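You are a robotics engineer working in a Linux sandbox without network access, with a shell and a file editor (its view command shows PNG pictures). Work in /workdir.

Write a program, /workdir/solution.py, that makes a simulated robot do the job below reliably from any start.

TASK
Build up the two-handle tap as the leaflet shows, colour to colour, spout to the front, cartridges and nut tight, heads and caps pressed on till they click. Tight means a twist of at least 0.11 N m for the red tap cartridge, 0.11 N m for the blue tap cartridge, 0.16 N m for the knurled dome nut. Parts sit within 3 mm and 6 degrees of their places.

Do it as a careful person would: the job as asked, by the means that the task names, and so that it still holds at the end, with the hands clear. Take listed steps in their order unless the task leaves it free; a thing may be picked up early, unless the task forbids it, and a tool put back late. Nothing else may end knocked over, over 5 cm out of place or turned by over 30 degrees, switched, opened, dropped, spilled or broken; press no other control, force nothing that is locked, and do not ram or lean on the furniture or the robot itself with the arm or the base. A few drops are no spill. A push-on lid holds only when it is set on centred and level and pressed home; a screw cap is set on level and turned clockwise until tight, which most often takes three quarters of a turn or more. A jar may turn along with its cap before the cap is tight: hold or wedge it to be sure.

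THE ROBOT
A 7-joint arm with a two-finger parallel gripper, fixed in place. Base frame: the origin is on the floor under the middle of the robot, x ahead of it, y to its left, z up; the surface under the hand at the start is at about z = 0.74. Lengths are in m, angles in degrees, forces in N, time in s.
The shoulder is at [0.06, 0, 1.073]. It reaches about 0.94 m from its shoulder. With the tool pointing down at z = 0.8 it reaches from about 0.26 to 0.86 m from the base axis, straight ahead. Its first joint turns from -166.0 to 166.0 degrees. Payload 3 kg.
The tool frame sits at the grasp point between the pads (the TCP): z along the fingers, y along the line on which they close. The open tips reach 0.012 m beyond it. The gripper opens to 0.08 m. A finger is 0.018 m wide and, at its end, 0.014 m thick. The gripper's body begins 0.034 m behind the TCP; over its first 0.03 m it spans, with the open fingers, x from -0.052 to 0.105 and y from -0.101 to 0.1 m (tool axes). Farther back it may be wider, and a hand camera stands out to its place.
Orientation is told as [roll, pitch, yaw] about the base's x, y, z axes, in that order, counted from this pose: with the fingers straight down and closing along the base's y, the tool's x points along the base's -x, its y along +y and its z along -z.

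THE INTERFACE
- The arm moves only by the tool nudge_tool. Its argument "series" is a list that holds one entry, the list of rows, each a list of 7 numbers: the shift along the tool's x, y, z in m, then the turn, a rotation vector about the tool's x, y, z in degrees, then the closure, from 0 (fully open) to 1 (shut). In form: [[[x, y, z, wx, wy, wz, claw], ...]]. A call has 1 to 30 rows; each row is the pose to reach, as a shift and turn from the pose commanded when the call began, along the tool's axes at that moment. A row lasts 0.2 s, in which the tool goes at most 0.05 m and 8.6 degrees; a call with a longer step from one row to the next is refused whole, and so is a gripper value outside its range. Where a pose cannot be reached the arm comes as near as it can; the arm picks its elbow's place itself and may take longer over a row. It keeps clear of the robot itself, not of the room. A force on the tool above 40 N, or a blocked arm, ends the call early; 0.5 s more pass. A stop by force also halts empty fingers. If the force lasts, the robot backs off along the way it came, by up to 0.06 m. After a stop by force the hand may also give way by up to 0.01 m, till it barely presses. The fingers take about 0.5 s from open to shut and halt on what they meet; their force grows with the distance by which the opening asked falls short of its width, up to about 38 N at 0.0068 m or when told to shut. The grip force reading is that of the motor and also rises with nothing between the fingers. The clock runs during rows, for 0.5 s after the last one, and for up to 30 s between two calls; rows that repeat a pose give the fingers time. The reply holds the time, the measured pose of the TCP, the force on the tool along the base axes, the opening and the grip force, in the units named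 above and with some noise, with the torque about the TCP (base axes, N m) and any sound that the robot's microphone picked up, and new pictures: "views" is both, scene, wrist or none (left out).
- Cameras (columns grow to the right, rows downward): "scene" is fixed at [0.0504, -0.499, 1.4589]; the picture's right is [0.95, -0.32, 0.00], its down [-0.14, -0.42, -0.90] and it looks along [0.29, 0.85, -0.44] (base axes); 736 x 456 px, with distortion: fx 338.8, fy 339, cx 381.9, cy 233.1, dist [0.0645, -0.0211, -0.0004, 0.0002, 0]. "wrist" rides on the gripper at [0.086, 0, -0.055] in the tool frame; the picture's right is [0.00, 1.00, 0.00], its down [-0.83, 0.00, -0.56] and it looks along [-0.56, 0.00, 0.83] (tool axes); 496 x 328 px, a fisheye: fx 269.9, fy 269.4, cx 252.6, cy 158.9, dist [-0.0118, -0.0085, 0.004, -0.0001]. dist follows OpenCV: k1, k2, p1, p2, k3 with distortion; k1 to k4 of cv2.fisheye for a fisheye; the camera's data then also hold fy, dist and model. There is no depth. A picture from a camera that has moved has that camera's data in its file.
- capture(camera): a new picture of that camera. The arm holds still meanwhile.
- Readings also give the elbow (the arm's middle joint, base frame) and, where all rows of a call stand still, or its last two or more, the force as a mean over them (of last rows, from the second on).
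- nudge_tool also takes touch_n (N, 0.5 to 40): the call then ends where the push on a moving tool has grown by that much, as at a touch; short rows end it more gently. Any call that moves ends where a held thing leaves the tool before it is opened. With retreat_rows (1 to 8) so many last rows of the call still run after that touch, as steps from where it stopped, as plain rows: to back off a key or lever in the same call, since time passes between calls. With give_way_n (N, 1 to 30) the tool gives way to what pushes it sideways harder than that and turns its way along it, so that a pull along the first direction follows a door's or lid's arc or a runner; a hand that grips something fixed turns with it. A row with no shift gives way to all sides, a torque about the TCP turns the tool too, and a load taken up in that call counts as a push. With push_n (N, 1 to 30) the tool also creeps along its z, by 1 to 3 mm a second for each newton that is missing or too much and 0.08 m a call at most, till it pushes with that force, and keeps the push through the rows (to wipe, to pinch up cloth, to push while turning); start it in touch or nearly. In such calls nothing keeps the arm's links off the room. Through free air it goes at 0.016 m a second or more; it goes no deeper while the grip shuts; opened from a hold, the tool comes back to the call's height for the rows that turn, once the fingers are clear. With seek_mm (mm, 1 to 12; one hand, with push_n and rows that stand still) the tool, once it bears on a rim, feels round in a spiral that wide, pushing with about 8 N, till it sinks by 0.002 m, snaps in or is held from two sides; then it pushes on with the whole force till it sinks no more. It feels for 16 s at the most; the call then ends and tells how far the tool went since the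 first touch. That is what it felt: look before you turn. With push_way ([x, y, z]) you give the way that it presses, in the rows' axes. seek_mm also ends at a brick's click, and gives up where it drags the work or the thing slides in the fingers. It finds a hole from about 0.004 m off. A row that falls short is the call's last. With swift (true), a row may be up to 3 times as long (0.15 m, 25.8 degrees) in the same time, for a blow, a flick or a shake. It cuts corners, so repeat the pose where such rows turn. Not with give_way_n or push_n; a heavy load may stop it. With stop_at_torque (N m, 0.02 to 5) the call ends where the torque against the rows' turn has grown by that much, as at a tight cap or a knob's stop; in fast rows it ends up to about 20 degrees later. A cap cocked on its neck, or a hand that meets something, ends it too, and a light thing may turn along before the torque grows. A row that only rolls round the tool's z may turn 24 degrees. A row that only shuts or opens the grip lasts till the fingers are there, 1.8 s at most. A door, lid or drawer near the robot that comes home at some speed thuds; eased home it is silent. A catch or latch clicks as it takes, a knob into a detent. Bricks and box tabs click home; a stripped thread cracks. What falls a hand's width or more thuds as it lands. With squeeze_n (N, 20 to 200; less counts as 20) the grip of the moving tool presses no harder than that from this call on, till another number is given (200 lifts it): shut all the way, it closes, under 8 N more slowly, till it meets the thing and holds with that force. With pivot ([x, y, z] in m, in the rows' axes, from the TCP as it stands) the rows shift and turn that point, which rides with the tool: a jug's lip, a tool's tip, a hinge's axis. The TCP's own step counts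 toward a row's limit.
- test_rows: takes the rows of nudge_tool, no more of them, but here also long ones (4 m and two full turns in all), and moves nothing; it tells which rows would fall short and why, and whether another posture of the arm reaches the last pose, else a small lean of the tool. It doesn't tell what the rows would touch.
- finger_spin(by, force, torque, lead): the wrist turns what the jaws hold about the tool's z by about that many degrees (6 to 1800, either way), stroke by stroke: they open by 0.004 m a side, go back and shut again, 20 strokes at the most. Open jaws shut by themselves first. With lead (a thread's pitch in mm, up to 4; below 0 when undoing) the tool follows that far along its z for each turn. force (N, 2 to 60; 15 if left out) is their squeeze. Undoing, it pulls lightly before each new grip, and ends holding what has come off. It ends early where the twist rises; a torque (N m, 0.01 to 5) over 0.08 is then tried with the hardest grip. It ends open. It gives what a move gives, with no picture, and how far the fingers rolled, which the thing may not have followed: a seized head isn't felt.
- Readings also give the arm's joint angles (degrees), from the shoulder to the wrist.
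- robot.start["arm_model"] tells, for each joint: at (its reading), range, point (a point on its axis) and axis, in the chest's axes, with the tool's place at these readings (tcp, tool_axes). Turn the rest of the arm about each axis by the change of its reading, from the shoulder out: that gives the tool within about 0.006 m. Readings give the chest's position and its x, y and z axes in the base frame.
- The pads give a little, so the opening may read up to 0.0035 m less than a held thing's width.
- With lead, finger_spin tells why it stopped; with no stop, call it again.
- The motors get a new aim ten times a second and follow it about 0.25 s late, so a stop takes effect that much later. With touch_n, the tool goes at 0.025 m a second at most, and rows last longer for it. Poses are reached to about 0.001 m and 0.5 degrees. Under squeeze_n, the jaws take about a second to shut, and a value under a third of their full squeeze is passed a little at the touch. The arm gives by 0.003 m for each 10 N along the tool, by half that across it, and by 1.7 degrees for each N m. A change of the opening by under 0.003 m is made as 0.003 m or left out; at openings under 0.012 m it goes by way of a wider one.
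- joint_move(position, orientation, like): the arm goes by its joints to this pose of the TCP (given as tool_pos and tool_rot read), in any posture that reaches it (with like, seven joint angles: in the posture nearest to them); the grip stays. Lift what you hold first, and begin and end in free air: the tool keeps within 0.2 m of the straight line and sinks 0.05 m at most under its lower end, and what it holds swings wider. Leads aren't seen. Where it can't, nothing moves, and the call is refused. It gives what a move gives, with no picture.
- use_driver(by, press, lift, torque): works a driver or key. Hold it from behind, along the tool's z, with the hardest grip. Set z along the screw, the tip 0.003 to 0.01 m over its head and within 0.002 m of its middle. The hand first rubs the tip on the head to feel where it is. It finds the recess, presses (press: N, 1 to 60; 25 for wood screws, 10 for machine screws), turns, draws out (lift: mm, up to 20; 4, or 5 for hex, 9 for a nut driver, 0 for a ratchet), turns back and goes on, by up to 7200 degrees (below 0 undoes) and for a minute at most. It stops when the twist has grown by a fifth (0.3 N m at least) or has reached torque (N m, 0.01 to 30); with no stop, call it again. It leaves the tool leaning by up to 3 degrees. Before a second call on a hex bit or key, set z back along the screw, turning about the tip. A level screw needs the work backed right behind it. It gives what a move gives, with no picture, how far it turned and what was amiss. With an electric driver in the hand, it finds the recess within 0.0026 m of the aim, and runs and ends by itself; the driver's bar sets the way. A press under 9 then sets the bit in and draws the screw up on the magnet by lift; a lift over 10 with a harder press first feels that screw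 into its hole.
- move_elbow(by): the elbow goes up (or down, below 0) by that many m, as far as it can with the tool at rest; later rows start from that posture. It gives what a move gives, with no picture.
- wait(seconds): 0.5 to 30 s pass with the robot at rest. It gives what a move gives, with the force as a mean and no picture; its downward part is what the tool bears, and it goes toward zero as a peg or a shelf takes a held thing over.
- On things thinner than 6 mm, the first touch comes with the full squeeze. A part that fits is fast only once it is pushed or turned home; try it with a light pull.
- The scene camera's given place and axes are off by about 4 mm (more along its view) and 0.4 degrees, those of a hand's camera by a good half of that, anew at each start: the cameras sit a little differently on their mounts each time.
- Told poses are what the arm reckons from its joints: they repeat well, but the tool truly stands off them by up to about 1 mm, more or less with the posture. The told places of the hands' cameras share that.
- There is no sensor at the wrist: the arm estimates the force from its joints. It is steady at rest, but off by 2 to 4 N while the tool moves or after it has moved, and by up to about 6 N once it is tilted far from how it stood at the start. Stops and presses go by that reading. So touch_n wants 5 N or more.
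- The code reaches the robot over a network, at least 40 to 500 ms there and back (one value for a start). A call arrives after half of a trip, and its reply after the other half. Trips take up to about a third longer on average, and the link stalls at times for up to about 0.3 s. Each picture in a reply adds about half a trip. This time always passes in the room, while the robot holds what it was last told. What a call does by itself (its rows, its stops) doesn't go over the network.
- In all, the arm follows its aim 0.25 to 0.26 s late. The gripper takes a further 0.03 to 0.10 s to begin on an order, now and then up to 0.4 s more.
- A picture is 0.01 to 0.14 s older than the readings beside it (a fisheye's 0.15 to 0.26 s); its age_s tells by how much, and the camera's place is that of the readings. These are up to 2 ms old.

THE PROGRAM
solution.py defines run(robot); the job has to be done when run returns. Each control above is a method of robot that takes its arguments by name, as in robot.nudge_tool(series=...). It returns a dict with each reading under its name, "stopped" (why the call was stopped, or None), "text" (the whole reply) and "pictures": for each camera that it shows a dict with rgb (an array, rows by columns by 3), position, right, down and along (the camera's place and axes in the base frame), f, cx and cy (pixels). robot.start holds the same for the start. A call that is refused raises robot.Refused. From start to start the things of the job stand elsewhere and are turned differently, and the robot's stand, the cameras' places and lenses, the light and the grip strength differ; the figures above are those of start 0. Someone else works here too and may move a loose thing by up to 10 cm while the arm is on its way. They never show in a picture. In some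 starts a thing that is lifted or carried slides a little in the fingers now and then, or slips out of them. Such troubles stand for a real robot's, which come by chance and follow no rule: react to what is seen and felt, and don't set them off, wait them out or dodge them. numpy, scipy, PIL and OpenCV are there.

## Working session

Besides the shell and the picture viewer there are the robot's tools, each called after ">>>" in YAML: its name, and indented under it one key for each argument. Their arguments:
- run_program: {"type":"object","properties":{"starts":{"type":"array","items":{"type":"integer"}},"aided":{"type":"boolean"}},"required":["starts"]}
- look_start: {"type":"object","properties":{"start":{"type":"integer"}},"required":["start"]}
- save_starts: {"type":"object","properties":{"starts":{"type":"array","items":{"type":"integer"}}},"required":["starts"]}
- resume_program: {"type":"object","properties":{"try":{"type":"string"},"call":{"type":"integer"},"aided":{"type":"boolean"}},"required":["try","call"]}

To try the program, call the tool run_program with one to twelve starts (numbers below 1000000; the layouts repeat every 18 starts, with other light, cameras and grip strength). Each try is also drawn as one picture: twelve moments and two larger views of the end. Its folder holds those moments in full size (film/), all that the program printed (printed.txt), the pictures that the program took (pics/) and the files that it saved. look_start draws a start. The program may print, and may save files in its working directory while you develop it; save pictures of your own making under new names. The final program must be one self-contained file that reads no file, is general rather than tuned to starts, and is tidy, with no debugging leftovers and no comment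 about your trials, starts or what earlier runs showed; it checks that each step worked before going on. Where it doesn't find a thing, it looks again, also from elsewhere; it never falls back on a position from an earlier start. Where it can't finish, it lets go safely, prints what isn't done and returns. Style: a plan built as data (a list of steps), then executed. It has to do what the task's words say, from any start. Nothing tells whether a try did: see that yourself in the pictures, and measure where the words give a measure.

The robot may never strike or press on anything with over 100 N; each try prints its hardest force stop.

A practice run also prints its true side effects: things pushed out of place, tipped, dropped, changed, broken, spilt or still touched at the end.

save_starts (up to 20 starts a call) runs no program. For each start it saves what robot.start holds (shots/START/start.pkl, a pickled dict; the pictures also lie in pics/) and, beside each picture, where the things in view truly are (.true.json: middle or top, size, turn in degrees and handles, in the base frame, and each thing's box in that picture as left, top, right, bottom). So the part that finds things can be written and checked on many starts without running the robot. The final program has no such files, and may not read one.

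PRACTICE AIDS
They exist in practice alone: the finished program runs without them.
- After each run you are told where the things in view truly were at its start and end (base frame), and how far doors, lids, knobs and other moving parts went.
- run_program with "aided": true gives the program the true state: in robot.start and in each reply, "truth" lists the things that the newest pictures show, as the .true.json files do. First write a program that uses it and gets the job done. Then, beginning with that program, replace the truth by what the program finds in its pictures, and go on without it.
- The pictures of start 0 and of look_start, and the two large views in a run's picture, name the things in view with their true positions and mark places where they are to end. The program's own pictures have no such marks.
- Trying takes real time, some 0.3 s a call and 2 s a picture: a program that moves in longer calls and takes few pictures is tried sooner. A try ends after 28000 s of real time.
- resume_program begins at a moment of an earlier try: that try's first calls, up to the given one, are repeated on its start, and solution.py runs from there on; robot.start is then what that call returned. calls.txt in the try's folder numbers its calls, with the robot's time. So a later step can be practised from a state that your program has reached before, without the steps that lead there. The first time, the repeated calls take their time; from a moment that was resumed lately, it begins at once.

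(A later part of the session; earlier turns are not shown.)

```bash
cd /workdir; cat src/55_find* src/60_scene*
```

```text
# ---------------------------------------------------------------- finding the loose things

class Volume:
    """The colours that several views give to the cells of a box over the table.

    'solid' is low where any view sees the table through the cell.
    """

    CELL = np.array([2, 2, 4]) * MM
    COLOURS = ("table", "grey", "wood", "brass", "red", "blue", "dark")

    def __init__(self, views, frame, low, high, height=0.1):
        self.frame, self.low = frame, np.array([*low, 0])
        rough = np.ceil((np.subtract(high, low)) / (4 * self.CELL[:2])).astype(int)
        ticks = [self.low[i] + (np.arange(rough[i]) * 4 + 1.5) * self.CELL[i] for i in (0, 1)]
        ground = np.stack([*np.meshgrid(*ticks, indexing="ij"), np.zeros(rough)], -1)
        size = (4 * rough[::-1]).tolist()
        stacks = [np.dstack([view.layer(c) for c in self.COLOURS] + [np.ones(view.rgb.shape[:2], np.float32)])
                  * view.layer("free")[..., None] for view in views]
        levels = []
        for z in np.arange(0, height + MM, self.CELL[2]):
            points, total, through = frame.at(ground + z * Z), 0, 0
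            for view, colours in zip(views, stacks):
                sight = view.pose.p - points
                worth = ramp(unit(sight)[..., 2], 0.35, 0.6) * ramp(np.linalg.norm(sight, axis=-1), 0.6, 0.35)
                px = cv2.resize(view.project(points).astype(np.float32), size)
                seen = cv2.remap(colours, px, None, cv2.INTER_LINEAR)
                through = np.maximum(through, seen[..., 0])
                total = total + seen * cv2.resize(worth.astype(np.float32), size)[..., None]
            mean = total[..., :-1] / (total[..., -1:] + 0.05)
            solid = (1 - through) * (total[..., -1] > 0.3)
            levels.append((np.dstack([mean, solid]) * 255).astype(np.uint8))
        self.cells = dict(zip(self.COLOURS + ("solid",), np.stack(levels, 2).transpose(3, 0, 1, 2).copy()))
        self.shape = self.cells["solid"].shape

    def index(self, points):
        """Cell numbers of points given in the volume's frame."""
        index = np.rint((points - self.low) / self.CELL).astype(np.int32)
        return tuple(np.clip(index[..., i], 0, self.shape[i] - 1) for i in range(3))

    def footprint(self, points, margin):
        """The cells of the ground plan under the given points, widened by margin."""
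        plan = np.zeros(self.shape[:2], np.uint8)
        cells = np.rint((self.frame.local(points) - self.low) / self.CELL).astype(np.int32)
        cv2.fillConvexPoly(plan, cv2.convexHull(cells[:, 1::-1].copy()), 1)
        return cv2.distanceTransform(1 - plan, cv2.DIST_L2, 3) * self.CELL[0] <= margin

    def table_corners(self):
        """The corners of the part of the table that the volume covers."""
        plan = cv2.morphologyEx((self.cells["table"][..., 0] > 128).astype(np.uint8), cv2.MORPH_OPEN, np.ones((5, 5)))
        _, labels, stats, _ = cv2.connectedComponentsWithStats(plan)
        large = 1 + np.flatnonzero(stats[1:, cv2.CC_STAT_AREA] > 0.1 * stats[1:, cv2.CC_STAT_AREA].max())
        corners = cv2.boxPoints(cv2.minAreaRect(np.argwhere(np.isin(labels, large)).astype(np.float32)))
        return self.frame.at(self.low + np.pad(corners, ((0, 0), (0, 1))) * self.CELL)

    def clutter(self, allowed):
        """Points on upright blocks that enclose whatever else stands where allowed[u, v] is true."""
        solid = (self.cells["solid"] > 128) & allowed[..., None]
        plan = cv2.morphologyEx(solid[..., 1:6].any(2).astype(np.uint8), cv2.MORPH_OPEN, np.ones((3, 3)))
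        count, labels, stats, _ = cv2.connectedComponentsWithStats(cv2.morphologyEx(plan, cv2.MORPH_CLOSE, np.ones((5, 5))))
        points = [np.zeros((0, 3))]
        for k in range(1, count):
            if stats[k, cv2.CC_STAT_AREA] > 40:
                top = np.flatnonzero(solid[labels == k].sum(0) > 8).max(initial=1) * self.CELL[2]
                outline = max(cv2.findContours((labels == k).astype(np.uint8), cv2.RETR_EXTERNAL, cv2.CHAIN_APPROX_NONE)[0], key=len)
                rim, lid = outline[::3, 0, ::-1], np.argwhere(labels[::4, ::4] == k) * 4
                points += [np.pad(cells * self.CELL[:2], ((0, 0), (0, 1)), constant_values=z)
                           for cells, z in [(lid, top)] + [(rim, z) for z in np.arange(top, 0, -0.01)]]
        return self.frame.at(self.low + np.concatenate(points))

    def merit(self, kind, p, R):
        """How well the colours suit things at the places p with the axes R, in the volume's frame."""
        return sum(weight * self.cells[colour][self.index(p[..., None, :] + points @ np.swapaxes(R, -1, -2))].mean(-1)
                   for colour, weight, points in kind.probes) / 255

    def search(self, kind, allowed, wanted):
        """The likeliest poses of a kind of thing, where allowed[u, v] is true, with their merits."""
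        colour, _, (anchor, *_) = kind.probes[0]
        cells = self.cells[colour][::2, ::2] * allowed[::2, ::2, None]
        strong = cells > 140
        if len(kind.rests) > 100:
            strong &= cells > cv2.blur(self.cells[colour][::2, ::2], (11, 11)) + 50.0
        seeds = self.low + np.argwhere(strong) * [2, 2, 1] * self.CELL
        places, axes, merits = [], [], []
        for R, low, high in kind.rests:
            p = seeds - R @ anchor
            p = p[(p[:, 2] > low - 2.1 * MM) & (p[:, 2] < high + 2.1 * MM)]
            p[:, 2] = np.clip(p[:, 2], low, high)
            merit = self.merit(kind, p, R)
            best = np.argsort(-merit)[:2000 // len(kind.rests) + 10]
            places += list(p[best])
            axes += [R] * len(best)
            merits += list(merit[best])
        if not places:
            return []
        merits = np.array(merits)
        ends = np.array(places)[:, None] + kind.ends @ np.swapaxes(axes, 1, 2)
        found = []
        while len(found) < wanted and merits.max() > 0.4:
            k = merits.argmax()
            found.append(self.climb(kind, Pose(places[k], axes[k])))
            merits[np.linalg.norm(ends - ends[k], axis=-1).max(1) < 0.01 + 0.15 * kind.size] = 0
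        return found

    def climb(self, kind, pose):
        dice = np.random.default_rng(0)
        for size in np.array([4, 4, 3, 3, 2, 2, 1.5, 1]) * MM:
            change = dice.normal(size=(250, 6)) * kind.freedom * size
            R = Rotation.from_rotvec(change[:, 3:] / kind.size * [2, 2, 1]).as_matrix() @ pose.R
            p = pose.at(kind.middle) + change[:, :3] - R @ kind.middle
            merit = self.merit(kind, p, R)
            best = np.argsort(-merit)[:8]
            mean = Rotation.from_matrix(R[best]).mean().as_matrix()
            pose = Pose((p + R @ kind.middle)[best].mean(0) - mean @ kind.middle, mean)
        return float(self.merit(kind, pose.p, pose.R)), self.frame @ pose


def best_views(kind, pose, views, count=4):
    """The views that show a thing largest and with the least of it hidden."""
    points = pose.at(kind.shape.skin[::max(1, len(kind.shape.skin) // 60)])
    worths = []
    for view in views:
        sight = view.pose.p - pose.at(kind.middle)
        share = np.mean(view.read("free", points) > 0.99)
        worths.append((share > 0.3) * share ** 2 * ramp(unit(sight)[2], 0.3, 0.7) / np.linalg.norm(sight))
    return [views[k] for k in np.argsort(worths)[::-1][:count] if worths[k] > 0.4 * max(worths)]


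def refine(kind, pose, views, changes=None, reaches=(4, 3, 2, 1.5, 1.5)):
    """The pose near the given one in which the thing's edges lie on the pictures', and their agreement.

    changes are the shifts and turns, six numbers each and of their likely size, that the pose may need.
    """
    changes = kind.changes if changes is None else np.array(changes)

    def place(x, view=None):
        change = x @ changes
        return pose.turned(twist(change[3:]), pose.at(kind.middle)).shifted(change[:3])

    if not views:
        return pose, 0.0
    pose = place(fit(kind.shape, views, place, np.ones(len(changes)), reaches))
    scores, shares = np.array([agreement(kind.shape, pose, view) for view in views]).T
    return pose, float(scores @ shares / (shares.sum() + 0.05))


class Thing:
    """One thing in the room. It is loose until it is on the tap."""

    def __init__(self, kind, pose):
        self.kind, self.pose, self.loose = kind, pose, True

    @property
    def middle(self):
        return self.pose.at(self.kind.middle)

    @property
    def skin(self):
        return self.pose.at(self.kind.shape.skin)

    def overlaps(self, other):
        a, b = sorted((self, other), key=lambda thing: thing.kind.size)
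        if {a.kind, b.kind} == {SPOUT, REST} or b.kind is BLOCK and a.kind in CARTRIDGE.values():
            return False
        apart = cKDTree(b.skin).query(a.skin[::3])[0]
        return np.mean(apart < 4 * MM) > 0.3 or b.kind.round and np.linalg.norm(a.middle - b.middle) < 0.6 * b.kind.size


def detect(volume, views, wanted, allowed, known=()):
    """Things of the wanted kinds (a kind is listed as often as it is wanted), the clearest first."""
    tries = []
    for kind in dict.fromkeys(wanted):
        for merit, pose in volume.search(kind, allowed, wanted.count(kind) + 4):
            pose, fits = refine(kind, pose, best_views(kind, pose, views))
            if merit > 1.0 and merit + fits > 1.55:
                tries.append((min(merit, 1.5) + fits, Thing(kind, pose)))
    wanted, found = list(wanted), []
    for _, thing in sorted(tries, key=lambda t: -t[0]):
        if thing.kind in wanted and not any(thing.overlaps(other) for other in (*known, *found)):
            wanted.remove(thing.kind)
            found.append(thing)
    return found


# ---------------------------------------------------------------- the room and what the hand may touch

def hand_boxes(width):
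    """Boxes round the hand, in the tool frame, each widened by the room that it wants."""
    w = width / MM / 2
    fingers = [((-9.5, w, -6), (9.5, w + 14.5, 12), 0.5), ((-10, w + 5, -14), (10, w + 22, -6), 1.5),
               ((-11, w + 10, -34), (11, w + 27, -14), 2)]
    boxes = fingers + [((a[0], -b[1], a[2]), (b[0], -a[1], b[2]), room) for a, b, room in fingers] + [
        ((-21, -102, -50), (21, 102, -33), 1.5), ((-34, -104, -105), (36, 104, -47), 3),
        ((-52, -22, -72), (-20, 17, -43), 2), ((78, -14, -75), (95, 14, -47), 3),
        ((70, -15, -100), (105, 15, -55), 3), ((30, -20, -110), (80, 20, -72), 3),
        ((-45, -45, -150), (45, 45, -105), 5), ((-58, -58, -280), (58, 58, -150), 8)]
    return np.array([(np.subtract(a, room), np.add(b, room)) for a, b, room in boxes]) * MM


class Hull:
    """Boxes that move together, each given by its lowest and highest corner."""

    def __init__(self, boxes):
        low, high = np.array(boxes, np.float32).transpose(1, 2, 0)[..., None]
        self.middles, self.halves = (low + high) / 2, (high - low) / 2
        self.low, self.high = low.min(1), high.max(1)
        self.corners = np.array([corner for box in boxes for corner in itertools.product(*np.transpose(box))])

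    def gap(self, pose, points, far):
        """The least distance of the points from the boxes, up to far; below 0 inside."""
        q = np.float32(pose.R.T) @ np.asarray(points, np.float32).T - np.float32(pose.p @ pose.R)[:, None]
        q = q[:, np.all((q > self.low - far) & (q < self.high + far), 0)]
        x, y, z = np.abs(q[:, None] - self.middles) - self.halves
        return float(np.maximum(np.maximum(x, y), z).min(initial=far))


@functools.cache
def hand_hull(width):
    return Hull(hand_boxes(width))


@functools.cache
def load_hull(kind):
    return Hull([(skin.min(0), skin.max(0)) for skin in (piece.skin() for piece in kind.shape.pieces)])


class Obstacles:
    """Points and walls to keep clear of, over a floor. A wall is (point, normal toward the free side)."""

    FAR, WRIST = 0.02, 0.068

    def __init__(self, points, walls, floor):
        self.points, self.floor = np.asfortranarray(points, np.float32), floor
        self.normals = np.array([normal for _, normal in walls]).reshape(-1, 3)
        self.offsets = np.array([point @ normal for point, normal in walls])

    def gap(self, pose, hull, over_floor=0.0):
        """The room round a hull. It has to keep over_floor above the floor."""
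        corners = pose.at(hull.corners)
        if corners[:, 2].min() < self.floor + over_floor:
            return -1.0
        walls = (corners @ self.normals.T - self.offsets).min(initial=1)
        return walls if walls < 0 else min(walls, hull.gap(pose, self.points, self.FAR))

    def hand_gap(self, tool, width, over_floor=0.0):
        gap = self.gap(tool, hand_hull(round(width, 4)), over_floor)
        if gap < 0 or tool.axis[2] < -0.95:
            return gap
        wrist = wrist_centre(tool.p, tool.R)
        nearest = np.linalg.norm(self.points - wrist, axis=1).min(initial=wrist[2] - self.floor)
        return min(gap, nearest - self.WRIST)


class Scene:
    """The tap, the table with its walls, the things on it and the clutter that is no part of the job."""

    AREA = (-0.52, -0.36), (0.52, 0.32)

    def __init__(self, tap):
        self.tap, self.sides, self.walls, self.leaflet, self.things = tap, [], [], [], []
        self.clutter = np.zeros((0, 3))

    def update(self, views):
        """Maps anew all that isn't on the tap."""
        volume = Volume(views, self.tap, *self.AREA)
        if not self.sides:
            self.corners = volume.table_corners()
            self.sides = [((a + b) / 2, unit(self.corners.mean(0) - (a + b) / 2))
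                          for a, b in zip(self.corners, np.roll(self.corners, 1, 0))]
            self.walls = sorted(self.sides, key=lambda side: np.linalg.norm(side[0] - SHOULDER))[1:]
        behind = volume.footprint(self.tap.at(patch([-0.3, 0.3], [0.04, 0.2], 0)), 0)
        self.leaflet = detect(volume, views, [LEAFLET], behind) or self.leaflet
        free = volume.footprint(self.corners, 0) & ~volume.footprint(self.tap.at(TAP_BODY.skin), 0)
        for leaflet in self.leaflet:
            free &= ~volume.footprint(leaflet.skin, 0.004)
        self.things = [thing for thing in self.things if not thing.loose]
        self.things += detect(volume, views, self.missing(), free, self.things)
        middle = self.corners.mean(0)
        free &= volume.footprint(middle + [0.97, 0.97, 1] * (self.corners - middle), 0)
        for thing in (*self.things, *self.leaflet):
            free &= ~volume.footprint(thing.skin, 0.01 + 0.1 * min(thing.kind.size, 0.15))
        self.clutter = volume.clutter(free)

    def missing(self):
        return [kind for kind in KINDS for _ in range(kind.count - sum(thing.kind is kind for thing in self.things))]

    def loose(self, kind):
        return [thing for thing in self.things if thing.kind is kind and thing.loose]

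    def obstacles(self, without=(), also=()):
        things = [thing for thing in (*self.leaflet, *self.things, *also) if thing not in without]
        points = np.concatenate([self.tap.at(TAP_BODY.skin), self.clutter] + [thing.skin for thing in things])
        return Obstacles(points, self.walls, self.tap.p[2])
```

```bash
cd /workdir; cat src/65_grips* src/70_builder*
```

```text
# ---------------------------------------------------------------- grips

class Handle:
    """A round stretch of a thing that the pads can pinch. They keep beyond its start, by one of the slides.

    A rough handle holds the thing well enough to move it, but not to fit it.
    """

    def __init__(self, start, end, width, slides=(0,), rough=False, cost=0):
        self.points = line(start, end, 0.5) * MM
        self.axis = unit(np.subtract(end, start))
        self.width, self.slides, self.rough, self.cost = width * MM, np.array(slides) * MM, rough, cost

    def tools(self, pose):
        """Places and axes of the tool round the handle, and the points that the pads should cover."""
        points, axis = pose.at(self.points), pose.R @ self.axis
        level = unit(np.cross(axis, Z if abs(axis[2]) < 0.999 else pose.p - SHOULDER))
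        spin, pitch, slide = combinations(np.radians(range(0, 360, 10)), np.radians(range(-180, 180, 5)), self.slides)
        y = level * np.cos(spin) + np.cross(axis, level) * np.sin(spin)
        z = np.cross(y, axis) * np.sin(pitch) - axis * np.cos(pitch)
        p = points[0] + axis * (slide + 12 * MM * abs(np.cos(pitch)) + 9.5 * MM * abs(np.sin(pitch)))
        return p, np.stack([np.cross(y, z), y, z], -1), points


class Ends:
    """The two ends of a slim thing that lies; pinching them gets it out of a slot."""

    rough, cost = True, 1

    def __init__(self, length, width):
        self.length, self.width = length * MM, width * MM

    def tools(self, pose):
        tip, along = pose.at(self.length * Z), unit(pose.axis * [1, 1, 0]) * (abs(pose.axis[2]) < 0.5)
        way, skew, pitch, aside = combinations([-1, 1], [-0.12, 0, 0.12], np.radians(range(-30, 31, 5)), range(-6, 7, 3))
        along = unit(along + skew * np.cross(along, Z))
        y, across = along * way, np.cross(along, Z)
        z = across * np.sin(pitch) - Z * np.cos(pitch)
        p = tip - along * (self.width / 2 - MM) + across * aside * MM
        return p, np.stack([np.cross(y, z), y, z], -1), line(tip - 2 * MM * Z, tip + 4 * MM * Z, 0.5 * MM)


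def combinations(*ranges):
    return [column.reshape(-1, 1) for column in np.meshgrid(*ranges)]


def waist(low, high, width, **options):
    return Handle((0, 0, low), (0, 0, high), width, **options)


HANDLES = {BASE_RING: [waist(1.5, 6.5, 50)], GLIDE_RING: [waist(1.5, 5, 36)], SHROUD: [waist(11, 19, 41)],
           NUT: [waist(2.5, 14, 36)],
           SPOUT: [waist(18, 39, 36), waist(29, 39, 36, cost=3), Handle(*SPOUT_PATH[1:3], 17, range(0, 81, 16), True),
                   Handle(*SPOUT_PATH[2:4], 17, rough=True)]}
for hue in ("red", "blue"):
    HANDLES.update({HEAD[hue]: [waist(7, 25, 44)], CAP[hue]: [waist(7.7, 12.8, 22)],
                    CARTRIDGE[hue]: [waist(18, 29.5, 21, slides=(0, 2, 4)), waist(31, 40, 14.2, slides=(0, 2), rough=True),
                                     waist(12, 1, 18.6, rough=True), Ends(53.5, 55.5)]})
BALANCE = {SPOUT: np.array([72, 0, 38]) * MM}
TABLE_ROOM = 0.7 * MM

Grip = namedtuple("Grip", "cost tool handle opening")
Goal = namedtuple("Goal", "cost pose")


def grips(thing, handles, spare, floor):
    """The ways to hold a thing where it lies, with the jaws wider than it by spare; the cheapest first."""
    found = []
    for handle in handles:
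        p, R, points = handle.tools(thing.pose)
        p, R, back = np.repeat(p, 2, 0), np.repeat(R, 2, 0), np.tile([0, 3 * MM], len(p))
        y, opening = R[..., 1], handle.width + spare
        lowest = p[:, 2] + (R[:, 2] @ hand_hull(opening).corners.T).min(1)
        up = unit(Z - y * y[:, 2:])
        p = p + up * (back + np.maximum(TABLE_ROOM + floor - lowest, 0) / (up[:, 2] + 1e-6))[:, None]
        cost = strain(p, R) + 2 * abs(y[:, 2]) + 0.2 * back / MM
        p, R, cost = (a[cost < np.inf] for a in (p, R, cost))
        on_pad = (points - p[:, None]) @ R / MM
        depth = np.minimum(9.5 - abs(on_pad[..., 0]), 8.75 - abs(on_pad[..., 2] - 3.25))
        bite = 0.5 * ramp(depth, 0, 3).sum(1)
        lever = np.linalg.norm((p - thing.pose.at(BALANCE.get(thing.kind, thing.kind.middle)))[:, :2], axis=1)
        cost = cost + handle.cost + 3 / (bite + 0.1) + handle.rough * (1 + lever / 0.025)
        found += [Grip(cost[k], Pose(p[k], R[k]), handle, opening) for k in np.flatnonzero(bite > 0.8)]
    return sorted(found, key=lambda grip: grip.cost)


def off(tool, by=0.025):
    """The pose from which the open fingers slide straight onto their place."""
    return tool.shifted(by * unit(Z - tool.R[:, 1] * tool.R[2, 1]))


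def access(tool, opening, obstacles, own):
    """The cost of coming down to a tool pose round a thing with the skin own; infinite if it is barred."""
    least = Obstacles.FAR
    for pose in (tool, off(tool, 0.012), *(off(tool).raised(z) for z in (0, 0.025, 0.05, 0.09))):
        least = min(least, obstacles.hand_gap(pose, opening))
        if least < 0 or hand_hull(opening).gap(pose, own, 0.0) < 0 or not reachable(pose):
            return np.inf
    return 2 * ramp(least, 6 * MM, 0) + 0.5 * ramp(least, 15 * MM, 0)


def transfers(thing, goals, obstacles, rough=False):
    """Pairs of a grip and a goal with which the hand can move the thing there, the cheapest first."""
    handles = [handle for handle in HANDLES[thing.kind] if rough or not handle.rough]
    options = [grip._replace(cost=grip.cost + extra) for spare, extra in ((10 * MM, 0), (5 * MM, 1))
               for grip in grips(thing, handles, spare, obstacles.floor)]
    if not goals or not options:
        return
    goal_costs = np.array([goal.cost for goal in goals])
    goal_p, goal_R = np.array([goal.pose.p for goal in goals]), np.array([goal.pose.R for goal in goals])
    skin, tie, known = thing.skin, itertools.count(), {}
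    queue = [(grip.cost, next(tie), grip, None, None) for grip in options]
    heapq.heapify(queue)
    while queue:
        cost, _, grip, choices, goal = heapq.heappop(queue)
        held = thing.pose.inverse() @ grip.tool
        if goal:
            yield cost, grip, goal
        elif choices is None:
            p, R = goal_p + goal_R @ held.p, goal_R @ held.R
            costs = goal_costs + strain(p, R)
            costs[p[:, 2] + (R[:, 2] @ hand_hull(grip.opening).corners.T).min(1) < obstacles.floor] = np.inf
            if costs.min() < np.inf:
                closed = hand_hull(grip.handle.width + 2 * MM).gap(grip.tool, skin, 0.0) >= 0
                costs += cost + (access(grip.tool, grip.opening, obstacles, skin) if closed else np.inf)
                choices = [(costs[k], goals[k]) for k in np.argsort(costs)[:60] if costs[k] < np.inf]
        else:
            (_, goal), *choices = choices
            tool = goal.pose @ held
            key = grip.handle, *np.rint([*tool.p * 2000, *tool.R.ravel() * 50])
            if key not in known:
                known[key] = access(tool, grip.handle.width + 6 * MM, obstacles, goal.pose.at(thing.kind.shape.skin))
            cost += known[key]
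            if cost < np.inf:
                heapq.heappush(queue, (cost, next(tie), grip, None, goal))
        if choices:
            heapq.heappush(queue, (choices[0][0], next(tie), grip, choices, None))


def spots(scene, thing, attitude, obstacles, count=3):
    """Goals on free and handy parts of the table for a thing with these axes, turned any way."""
    kind, ground = thing.kind, cKDTree(obstacles.points[::3, :2])
    places = scene.tap.at(patch(np.arange(-0.36, 0.37, 0.02), np.arange(-0.24, 0.05, 0.02), 0))
    handy = (abs(np.linalg.norm((places - SHOULDER)[:, :2], axis=1) - 0.58) / 0.15
             + np.linalg.norm(places - thing.middle, axis=1))
    stands, goals = kind.round and attitude[2, 2] > 0.99, []
    for yaw in range(0, 360, 10 if stands else 30):
        R = turn(Z, yaw) @ attitude
        skin = (kind.shape.skin - kind.middle) @ R.T
        if not goals or not stands:
            outline = places[:, None] + skin[cv2.convexHull(np.float32(skin[:, :2]), returnPoints=False)[::2, 0]]
            outline = np.concatenate([outline, (outline + np.roll(outline, 1, 1)) / 2, places[:, None]], 1)
            room = ground.query(outline[..., :2], distance_upper_bound=0.08)[0].min(1)
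            inside = np.min([(outline - point) @ normal for point, normal in scene.sides], (0, 2))
            costs = handy + 4 * ramp(np.minimum(room, inside + 0.02), 0.06, 0.015)
            best = []
            for k in np.argsort(costs):
                if min(room[k], inside[k]) > 0.015 and all(np.linalg.norm(places[k] - places[j]) > 0.07 for j in best):
                    best.append(k)
        goals += [Goal(costs[k], Pose(places[k] - R @ kind.middle - Z * skin[:, 2].min(), R)) for k in best[:count]]
    return goals


def ease(thing, goals, obstacles):
    """The cost of the best way to fit a thing at one of the goals."""
    return next(transfers(thing, goals, obstacles), [np.inf])[0]


def shoves(thing, obstacles):
    """Ways to push a thing over the table with the shut fingers: (cost, first tool pose, shift)."""
    skin, near, hull = thing.skin, cKDTree(obstacles.points), hand_hull(0.0)
    tight = min(near.query(skin)[0].min(), 3 * MM) - MM
    for bearing, length in itertools.product(range(0, 360, 5), (0.025, 0.045, 0.07)):
        way = turn(Z, bearing) @ X
        path = np.linspace(0, length, 6)[:, None] * way
        if near.query(skin[::2] + path[:, None])[0].min() < tight:
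            continue
        rear, found = skin[np.argmin(skin @ way)], []
        for yaw, pitch, aside in itertools.product((0, 90, 180, 270), (0, -10, 10), range(-9, 10, 3)):
            R = hand(bearing + yaw, pitch)
            tips = hull.corners[:8] @ R.T
            tips = np.concatenate([tips, hull.corners[24:32] @ R.T])
            place = rear - way * (np.max(tips @ way) + 3 * MM) + aside * MM * np.cross(Z, way)
            tool = Pose([*place[:2], obstacles.floor + 1.5 * MM - tips[:, 2].min()], R)
            found.append((float(strain(tool.p, tool.R)) + abs(aside) / 5 + length / 0.02, tool))
        for cost, tool in sorted(found, key=lambda option: option[0]):
            cost += access(tool, 0.0, obstacles, skin)
            if cost < np.inf and all(obstacles.hand_gap(tool.shifted(shift), 0.0) >= 0 for shift in path):
                yield cost + 3 * (1 - abs(thing.pose.axis @ way)), tool, way * length
                break


# ---------------------------------------------------------------- moving about and handling things

class Trouble(Exception):
    """Something did not go as planned; the message tells what."""


Way = namedtuple("Way", "cost thing grip goal")


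class Worker:
    """Moves the hand through the scene, looks at things, takes them and puts them down.

    load is the thing in the hand and hold its pose in the tool frame.
    """

    CLEAR, HEADROOM = 0.012, 0.062
    TAP_VIEWS = [(-60, 0, 0.22), (0, 12, 0.2), (45, 0, 0.2), (30, -20, 0.22), (-30, -20, 0.22)]
    TABLE_VIEWS = [(0.25, -0.05, -70, 5, 0.36), (0.25, -0.05, -15, 5, 0.36), (0.22, -0.12, -45, 28, 0.33),
                   (0, -0.17, 0, 25, 0.33), (-0.22, -0.17, 0, 25, 0.33), (-0.33, -0.1, 60, 15, 0.36),
                   (-0.33, 0.08, 35, 12, 0.39), (-0.3, 0.08, -10, 22, 0.39), (-0.3, -0.06, -55, 10, 0.38),
                   (-0.1, -0.1, 0, 0, 0.38), (0, 0, 0, 0, 0.3)]

    def __init__(self, robot):
        self.arm, self.scene, self.load, self.hold, self.surveys = Arm(robot), None, None, None, 0

    def must(self, done, what):
        if not done:
            raise Trouble(f"{what} ({self.arm.stopped})" if self.arm.stopped else what)

    def room(self, tool, obstacles):
        """The gap round the hand and its load in flight."""
        gap = obstacles.hand_gap(tool, max(self.arm.opening, self.arm.width), self.HEADROOM)
        if self.load and gap > 0:
            gap = min(gap, obstacles.gap(tool @ self.hold, load_hull(self.load.kind), self.HEADROOM))
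        return gap if reachable(tool) else -1.0

    def above(self, tool, obstacles):
        """The lowest pose straight over this one from which the hand can fly."""
        poses = [tool.raised(z) for z in np.arange(0, 0.2, 0.01)]
        return poses[np.argmax([min(self.room(pose, obstacles), self.CLEAR) // MM for pose in poses])]

    def route(self, start, end, obstacles):
        """The corners of a free way, or None."""
        clear = max(0, min(self.CLEAR, self.room(start, obstacles), self.room(end, obstacles)) - MM)
        out = unit((self.scene.tap.p - SHOULDER) * [1, 1, 0])
        detours = [[], [Pose(SHOULDER + 0.5 * out, hand(heading(out) + 25))]]
        ways = [([end], max(clear, Obstacles.FAR - MM))]
        for detour, z in itertools.product(detours, np.arange(min(start.p[2], end.p[2]), TABLE + 0.42, 0.03)):
            high = [Pose([*pose.p[:2], z], pose.R) for pose in (start, *detour, end)]
            ways.append((high[int(z < start.p[2] + MM):len(high) - (z < end.p[2] + MM)] + [end], clear))
        asked = 0
        for corners, least in ways:
            poses = [pose for a, b in zip([start] + corners, corners) for pose in between(a, b, 0.015, 7)]
            if asked < 8 and all(self.room(pose.raised(0.1 * MM), obstacles) >= least for pose in poses):
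                asked += 1
                if self.arm.can(start, *corners):
                    return corners
        return None

    def rise(self):
        """Feels its way up to where the hand can fly."""
        start = self.above(self.arm.aim, self.scene.obstacles([self.load]))
        if start.p[2] > self.arm.aim.p[2] + MM:
            self.must(self.arm.move(start, touch_n=2.5 * TOUCH), "the hand could not rise")

    def goto(self, goal, opening=None):
        """Rises, sets the jaws, flies over the goal and feels its way down to it."""
        arm, obstacles = self.arm, self.scene.obstacles([self.load])
        self.rise()
        if opening is not None:
            arm.grip(opening)
            self.rise()
        end = self.above(goal, obstacles)
        corners = self.route(arm.aim, end, obstacles)
        self.must(corners, "there is no free way")
        self.must(arm.move(*corners), "the hand was stopped in flight")
        if end.p[2] > goal.p[2] + MM:
            self.must(arm.move(goal, touch_n=TOUCH), "the hand met something on its way down")

    def look_at(self, target, yaw, pitch, distance):
        """A view of the target from about the given side, in a list; empty where the hand can't get there."""
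        obstacles = self.scene.obstacles()
        for lifted in range(0, 40, 5):
            tool = viewpoint(target, yaw, pitch - lifted, distance)
            if self.room(tool, obstacles) >= self.CLEAR and self.arm.can(tool):
                self.goto(tool)
                return [self.arm.look()]
        return []

    def find_tap(self):
        """Finds the tap and calibrates the hand's camera on it."""
        arm = self.arm
        home, views = arm.aim, [View(picture) for picture in arm.robot.start["pictures"].values()]
        for yaw in (0, 60, -60, 120):
            if yaw:
                arm.move(Pose(home.p, hand(yaw, -15)), touch_n=2 * TOUCH)
                views.append(arm.look())
            for _, guess in guess_tap(views)[:2]:
                tools = [viewpoint(guess.at(0.05 * Z), heading(guess.R[:, 1]), pitch, 0.3) for pitch in (0, -10, -20)]
                tools = [tool for tool in tools if reachable(tool)]
                if not tools or not arm.move(tools[0], touch_n=2 * TOUCH):
                    continue
                close = [arm.look()]
                merit, guess = (guess_tap(close) or [(0, None)])[0]
                if merit > 5:
                    self.scene = Scene(guess)
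                    for side, pitch, distance in self.TAP_VIEWS:
                        close += self.look_at(guess.at(0.05 * Z), heading(guess.R[:, 1]) + side, pitch, distance)
                    self.scene.tap, arm.camera, worst = calibrate(close, guess_tap(close[:3])[0][1])
                    if worst > 0.45:
                        return
        raise Trouble("the tap was not found")

    def survey(self):
        """Maps the table, from somewhat other places each time."""
        tap, views = self.scene.tap, []
        aside = (0, 14, -14, 7, -7)[self.surveys % 5]
        self.surveys += 1
        self.rise()
        self.arm.grip(OPEN)
        for u, v, side, pitch, distance in self.TABLE_VIEWS:
            views += self.look_at(tap.at([u, v, 0]), heading(tap.R[:, 1]) + side + aside, pitch, distance)
        self.scene.update(views)

    def locate(self, thing, views):
        """Corrects the pose of a thing from close views."""
        pose, fits = refine(thing.kind, thing.pose, views, reaches=(8, 6, 4, 3, 2, 1.5, 1.5))
        self.must(fits > 0.2, f"the {thing.kind.name} is not where it was")
        thing.pose = pose

    def inspect(self, thing):
        """Views of a thing from several sides, by which its pose is corrected."""
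        views = []
        for side in (-50, 10, 70):
            views += self.look_at(thing.middle, heading(thing.middle - SHOULDER) + side, 10, 0.15 + thing.kind.size)
        self.locate(thing, views)
        return views

    def choose(self, things, goals, rough=False):
        """The best way to bring one of the things to one of the goals; its cost is infinite if there is none."""
        ways = [zip(transfers(thing, goals, self.scene.obstacles([thing]), rough), itertools.repeat(thing)) for thing in things]
        for (cost, grip, goal), thing in itertools.islice(heapq.merge(*ways, key=lambda way: way[0][0]), 30):
            there = goal.pose @ thing.pose.inverse() @ grip.tool
            if self.arm.can(grip.tool.raised(0.07), grip.tool, grip.tool.raised(0.07), there.raised(0.07), there):
                return Way(cost, thing, grip, goal)
        return Way(np.inf, things[0], None, None)

    def take(self, thing, grip, views=()):
        """Looks at the thing once more from over its grip, and grips it."""
        arm, views, held = self.arm, list(views), thing.pose.inverse() @ grip.tool
        self.rise()
        arm.grip(grip.opening)
        obstacles = self.scene.obstacles()
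        ahead = self.above(grip.tool.shifted(0.09 * Z - 0.045 * grip.tool.R[:, 0]), obstacles)
        for tool in (ahead, self.above(off(grip.tool), obstacles)):
            if tool is not ahead or self.room(tool, obstacles) >= self.CLEAR:
                self.goto(tool)
                views.append(arm.look())
                self.locate(thing, views)
        tool = thing.pose @ held
        tool = tool.raised(max(0, obstacles.floor + TABLE_ROOM - tool.at(hand_hull(grip.opening).corners)[:, 2].min()))
        self.must(arm.move(off(tool).raised(0.01), off(tool), tool.shifted((off(tool).p - tool.p) / 4), touch_n=TOUCH)
                  and arm.move(tool, step=3 * MM, touch_n=TOUCH), f"the fingers met something over the {thing.kind.name}")
        arm.grip(0, squeeze_n=200)
        self.must(abs(arm.width - grip.handle.width + 1.5 * MM) < 4 * MM, f"the fingers missed the {thing.kind.name}")
        self.load, self.hold = thing, arm.tool.inverse() @ thing.pose
        self.hold.p[1] = held.inverse().p[1]

    def let_go(self):
        """Opens the fingers a little and draws them off what they held."""
        arm = self.arm
        if self.load:
            self.load.pose, self.load = arm.tool @ self.hold, None
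        arm.grip(arm.width + 8 * MM)
        self.must(arm.move(off(arm.aim), touch_n=2 * TOUCH), "the fingers could not get clear")

    def put_down(self, pose):
        """Sets the load on the table."""
        tool = pose @ self.hold.inverse()
        self.goto(tool.raised(0.012))
        self.arm.move(tool.raised(-MM), step=3 * MM, touch_n=TOUCH - 2)
        thing = self.load
        self.let_go()
        thing.pose = pose

    def shove(self, thing, goals):
        """Pushes a thing to where it can be gripped and brought to one of the goals."""
        arm, obstacles = self.arm, self.scene.obstacles([thing])
        for _, tool, shift in sorted(shoves(thing, obstacles), key=lambda shove: shove[0])[:12]:
            if next(transfers(Thing(thing.kind, thing.pose.shifted(shift)), goals, obstacles, True), None) and arm.can(tool):
                self.goto(tool, 0.0)
                arm.move(tool.shifted(shift + 3 * MM * unit(shift)), step=4 * MM, touch_n=TOUCH)
                arm.move(arm.aim.shifted(-3 * MM * unit(shift)), touch_n=TOUCH)
                thing.pose = thing.pose.shifted(arm.tool.p - tool.p)
                return
        raise Trouble(f"the {thing.kind.name} can't be gripped where it lies")
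```

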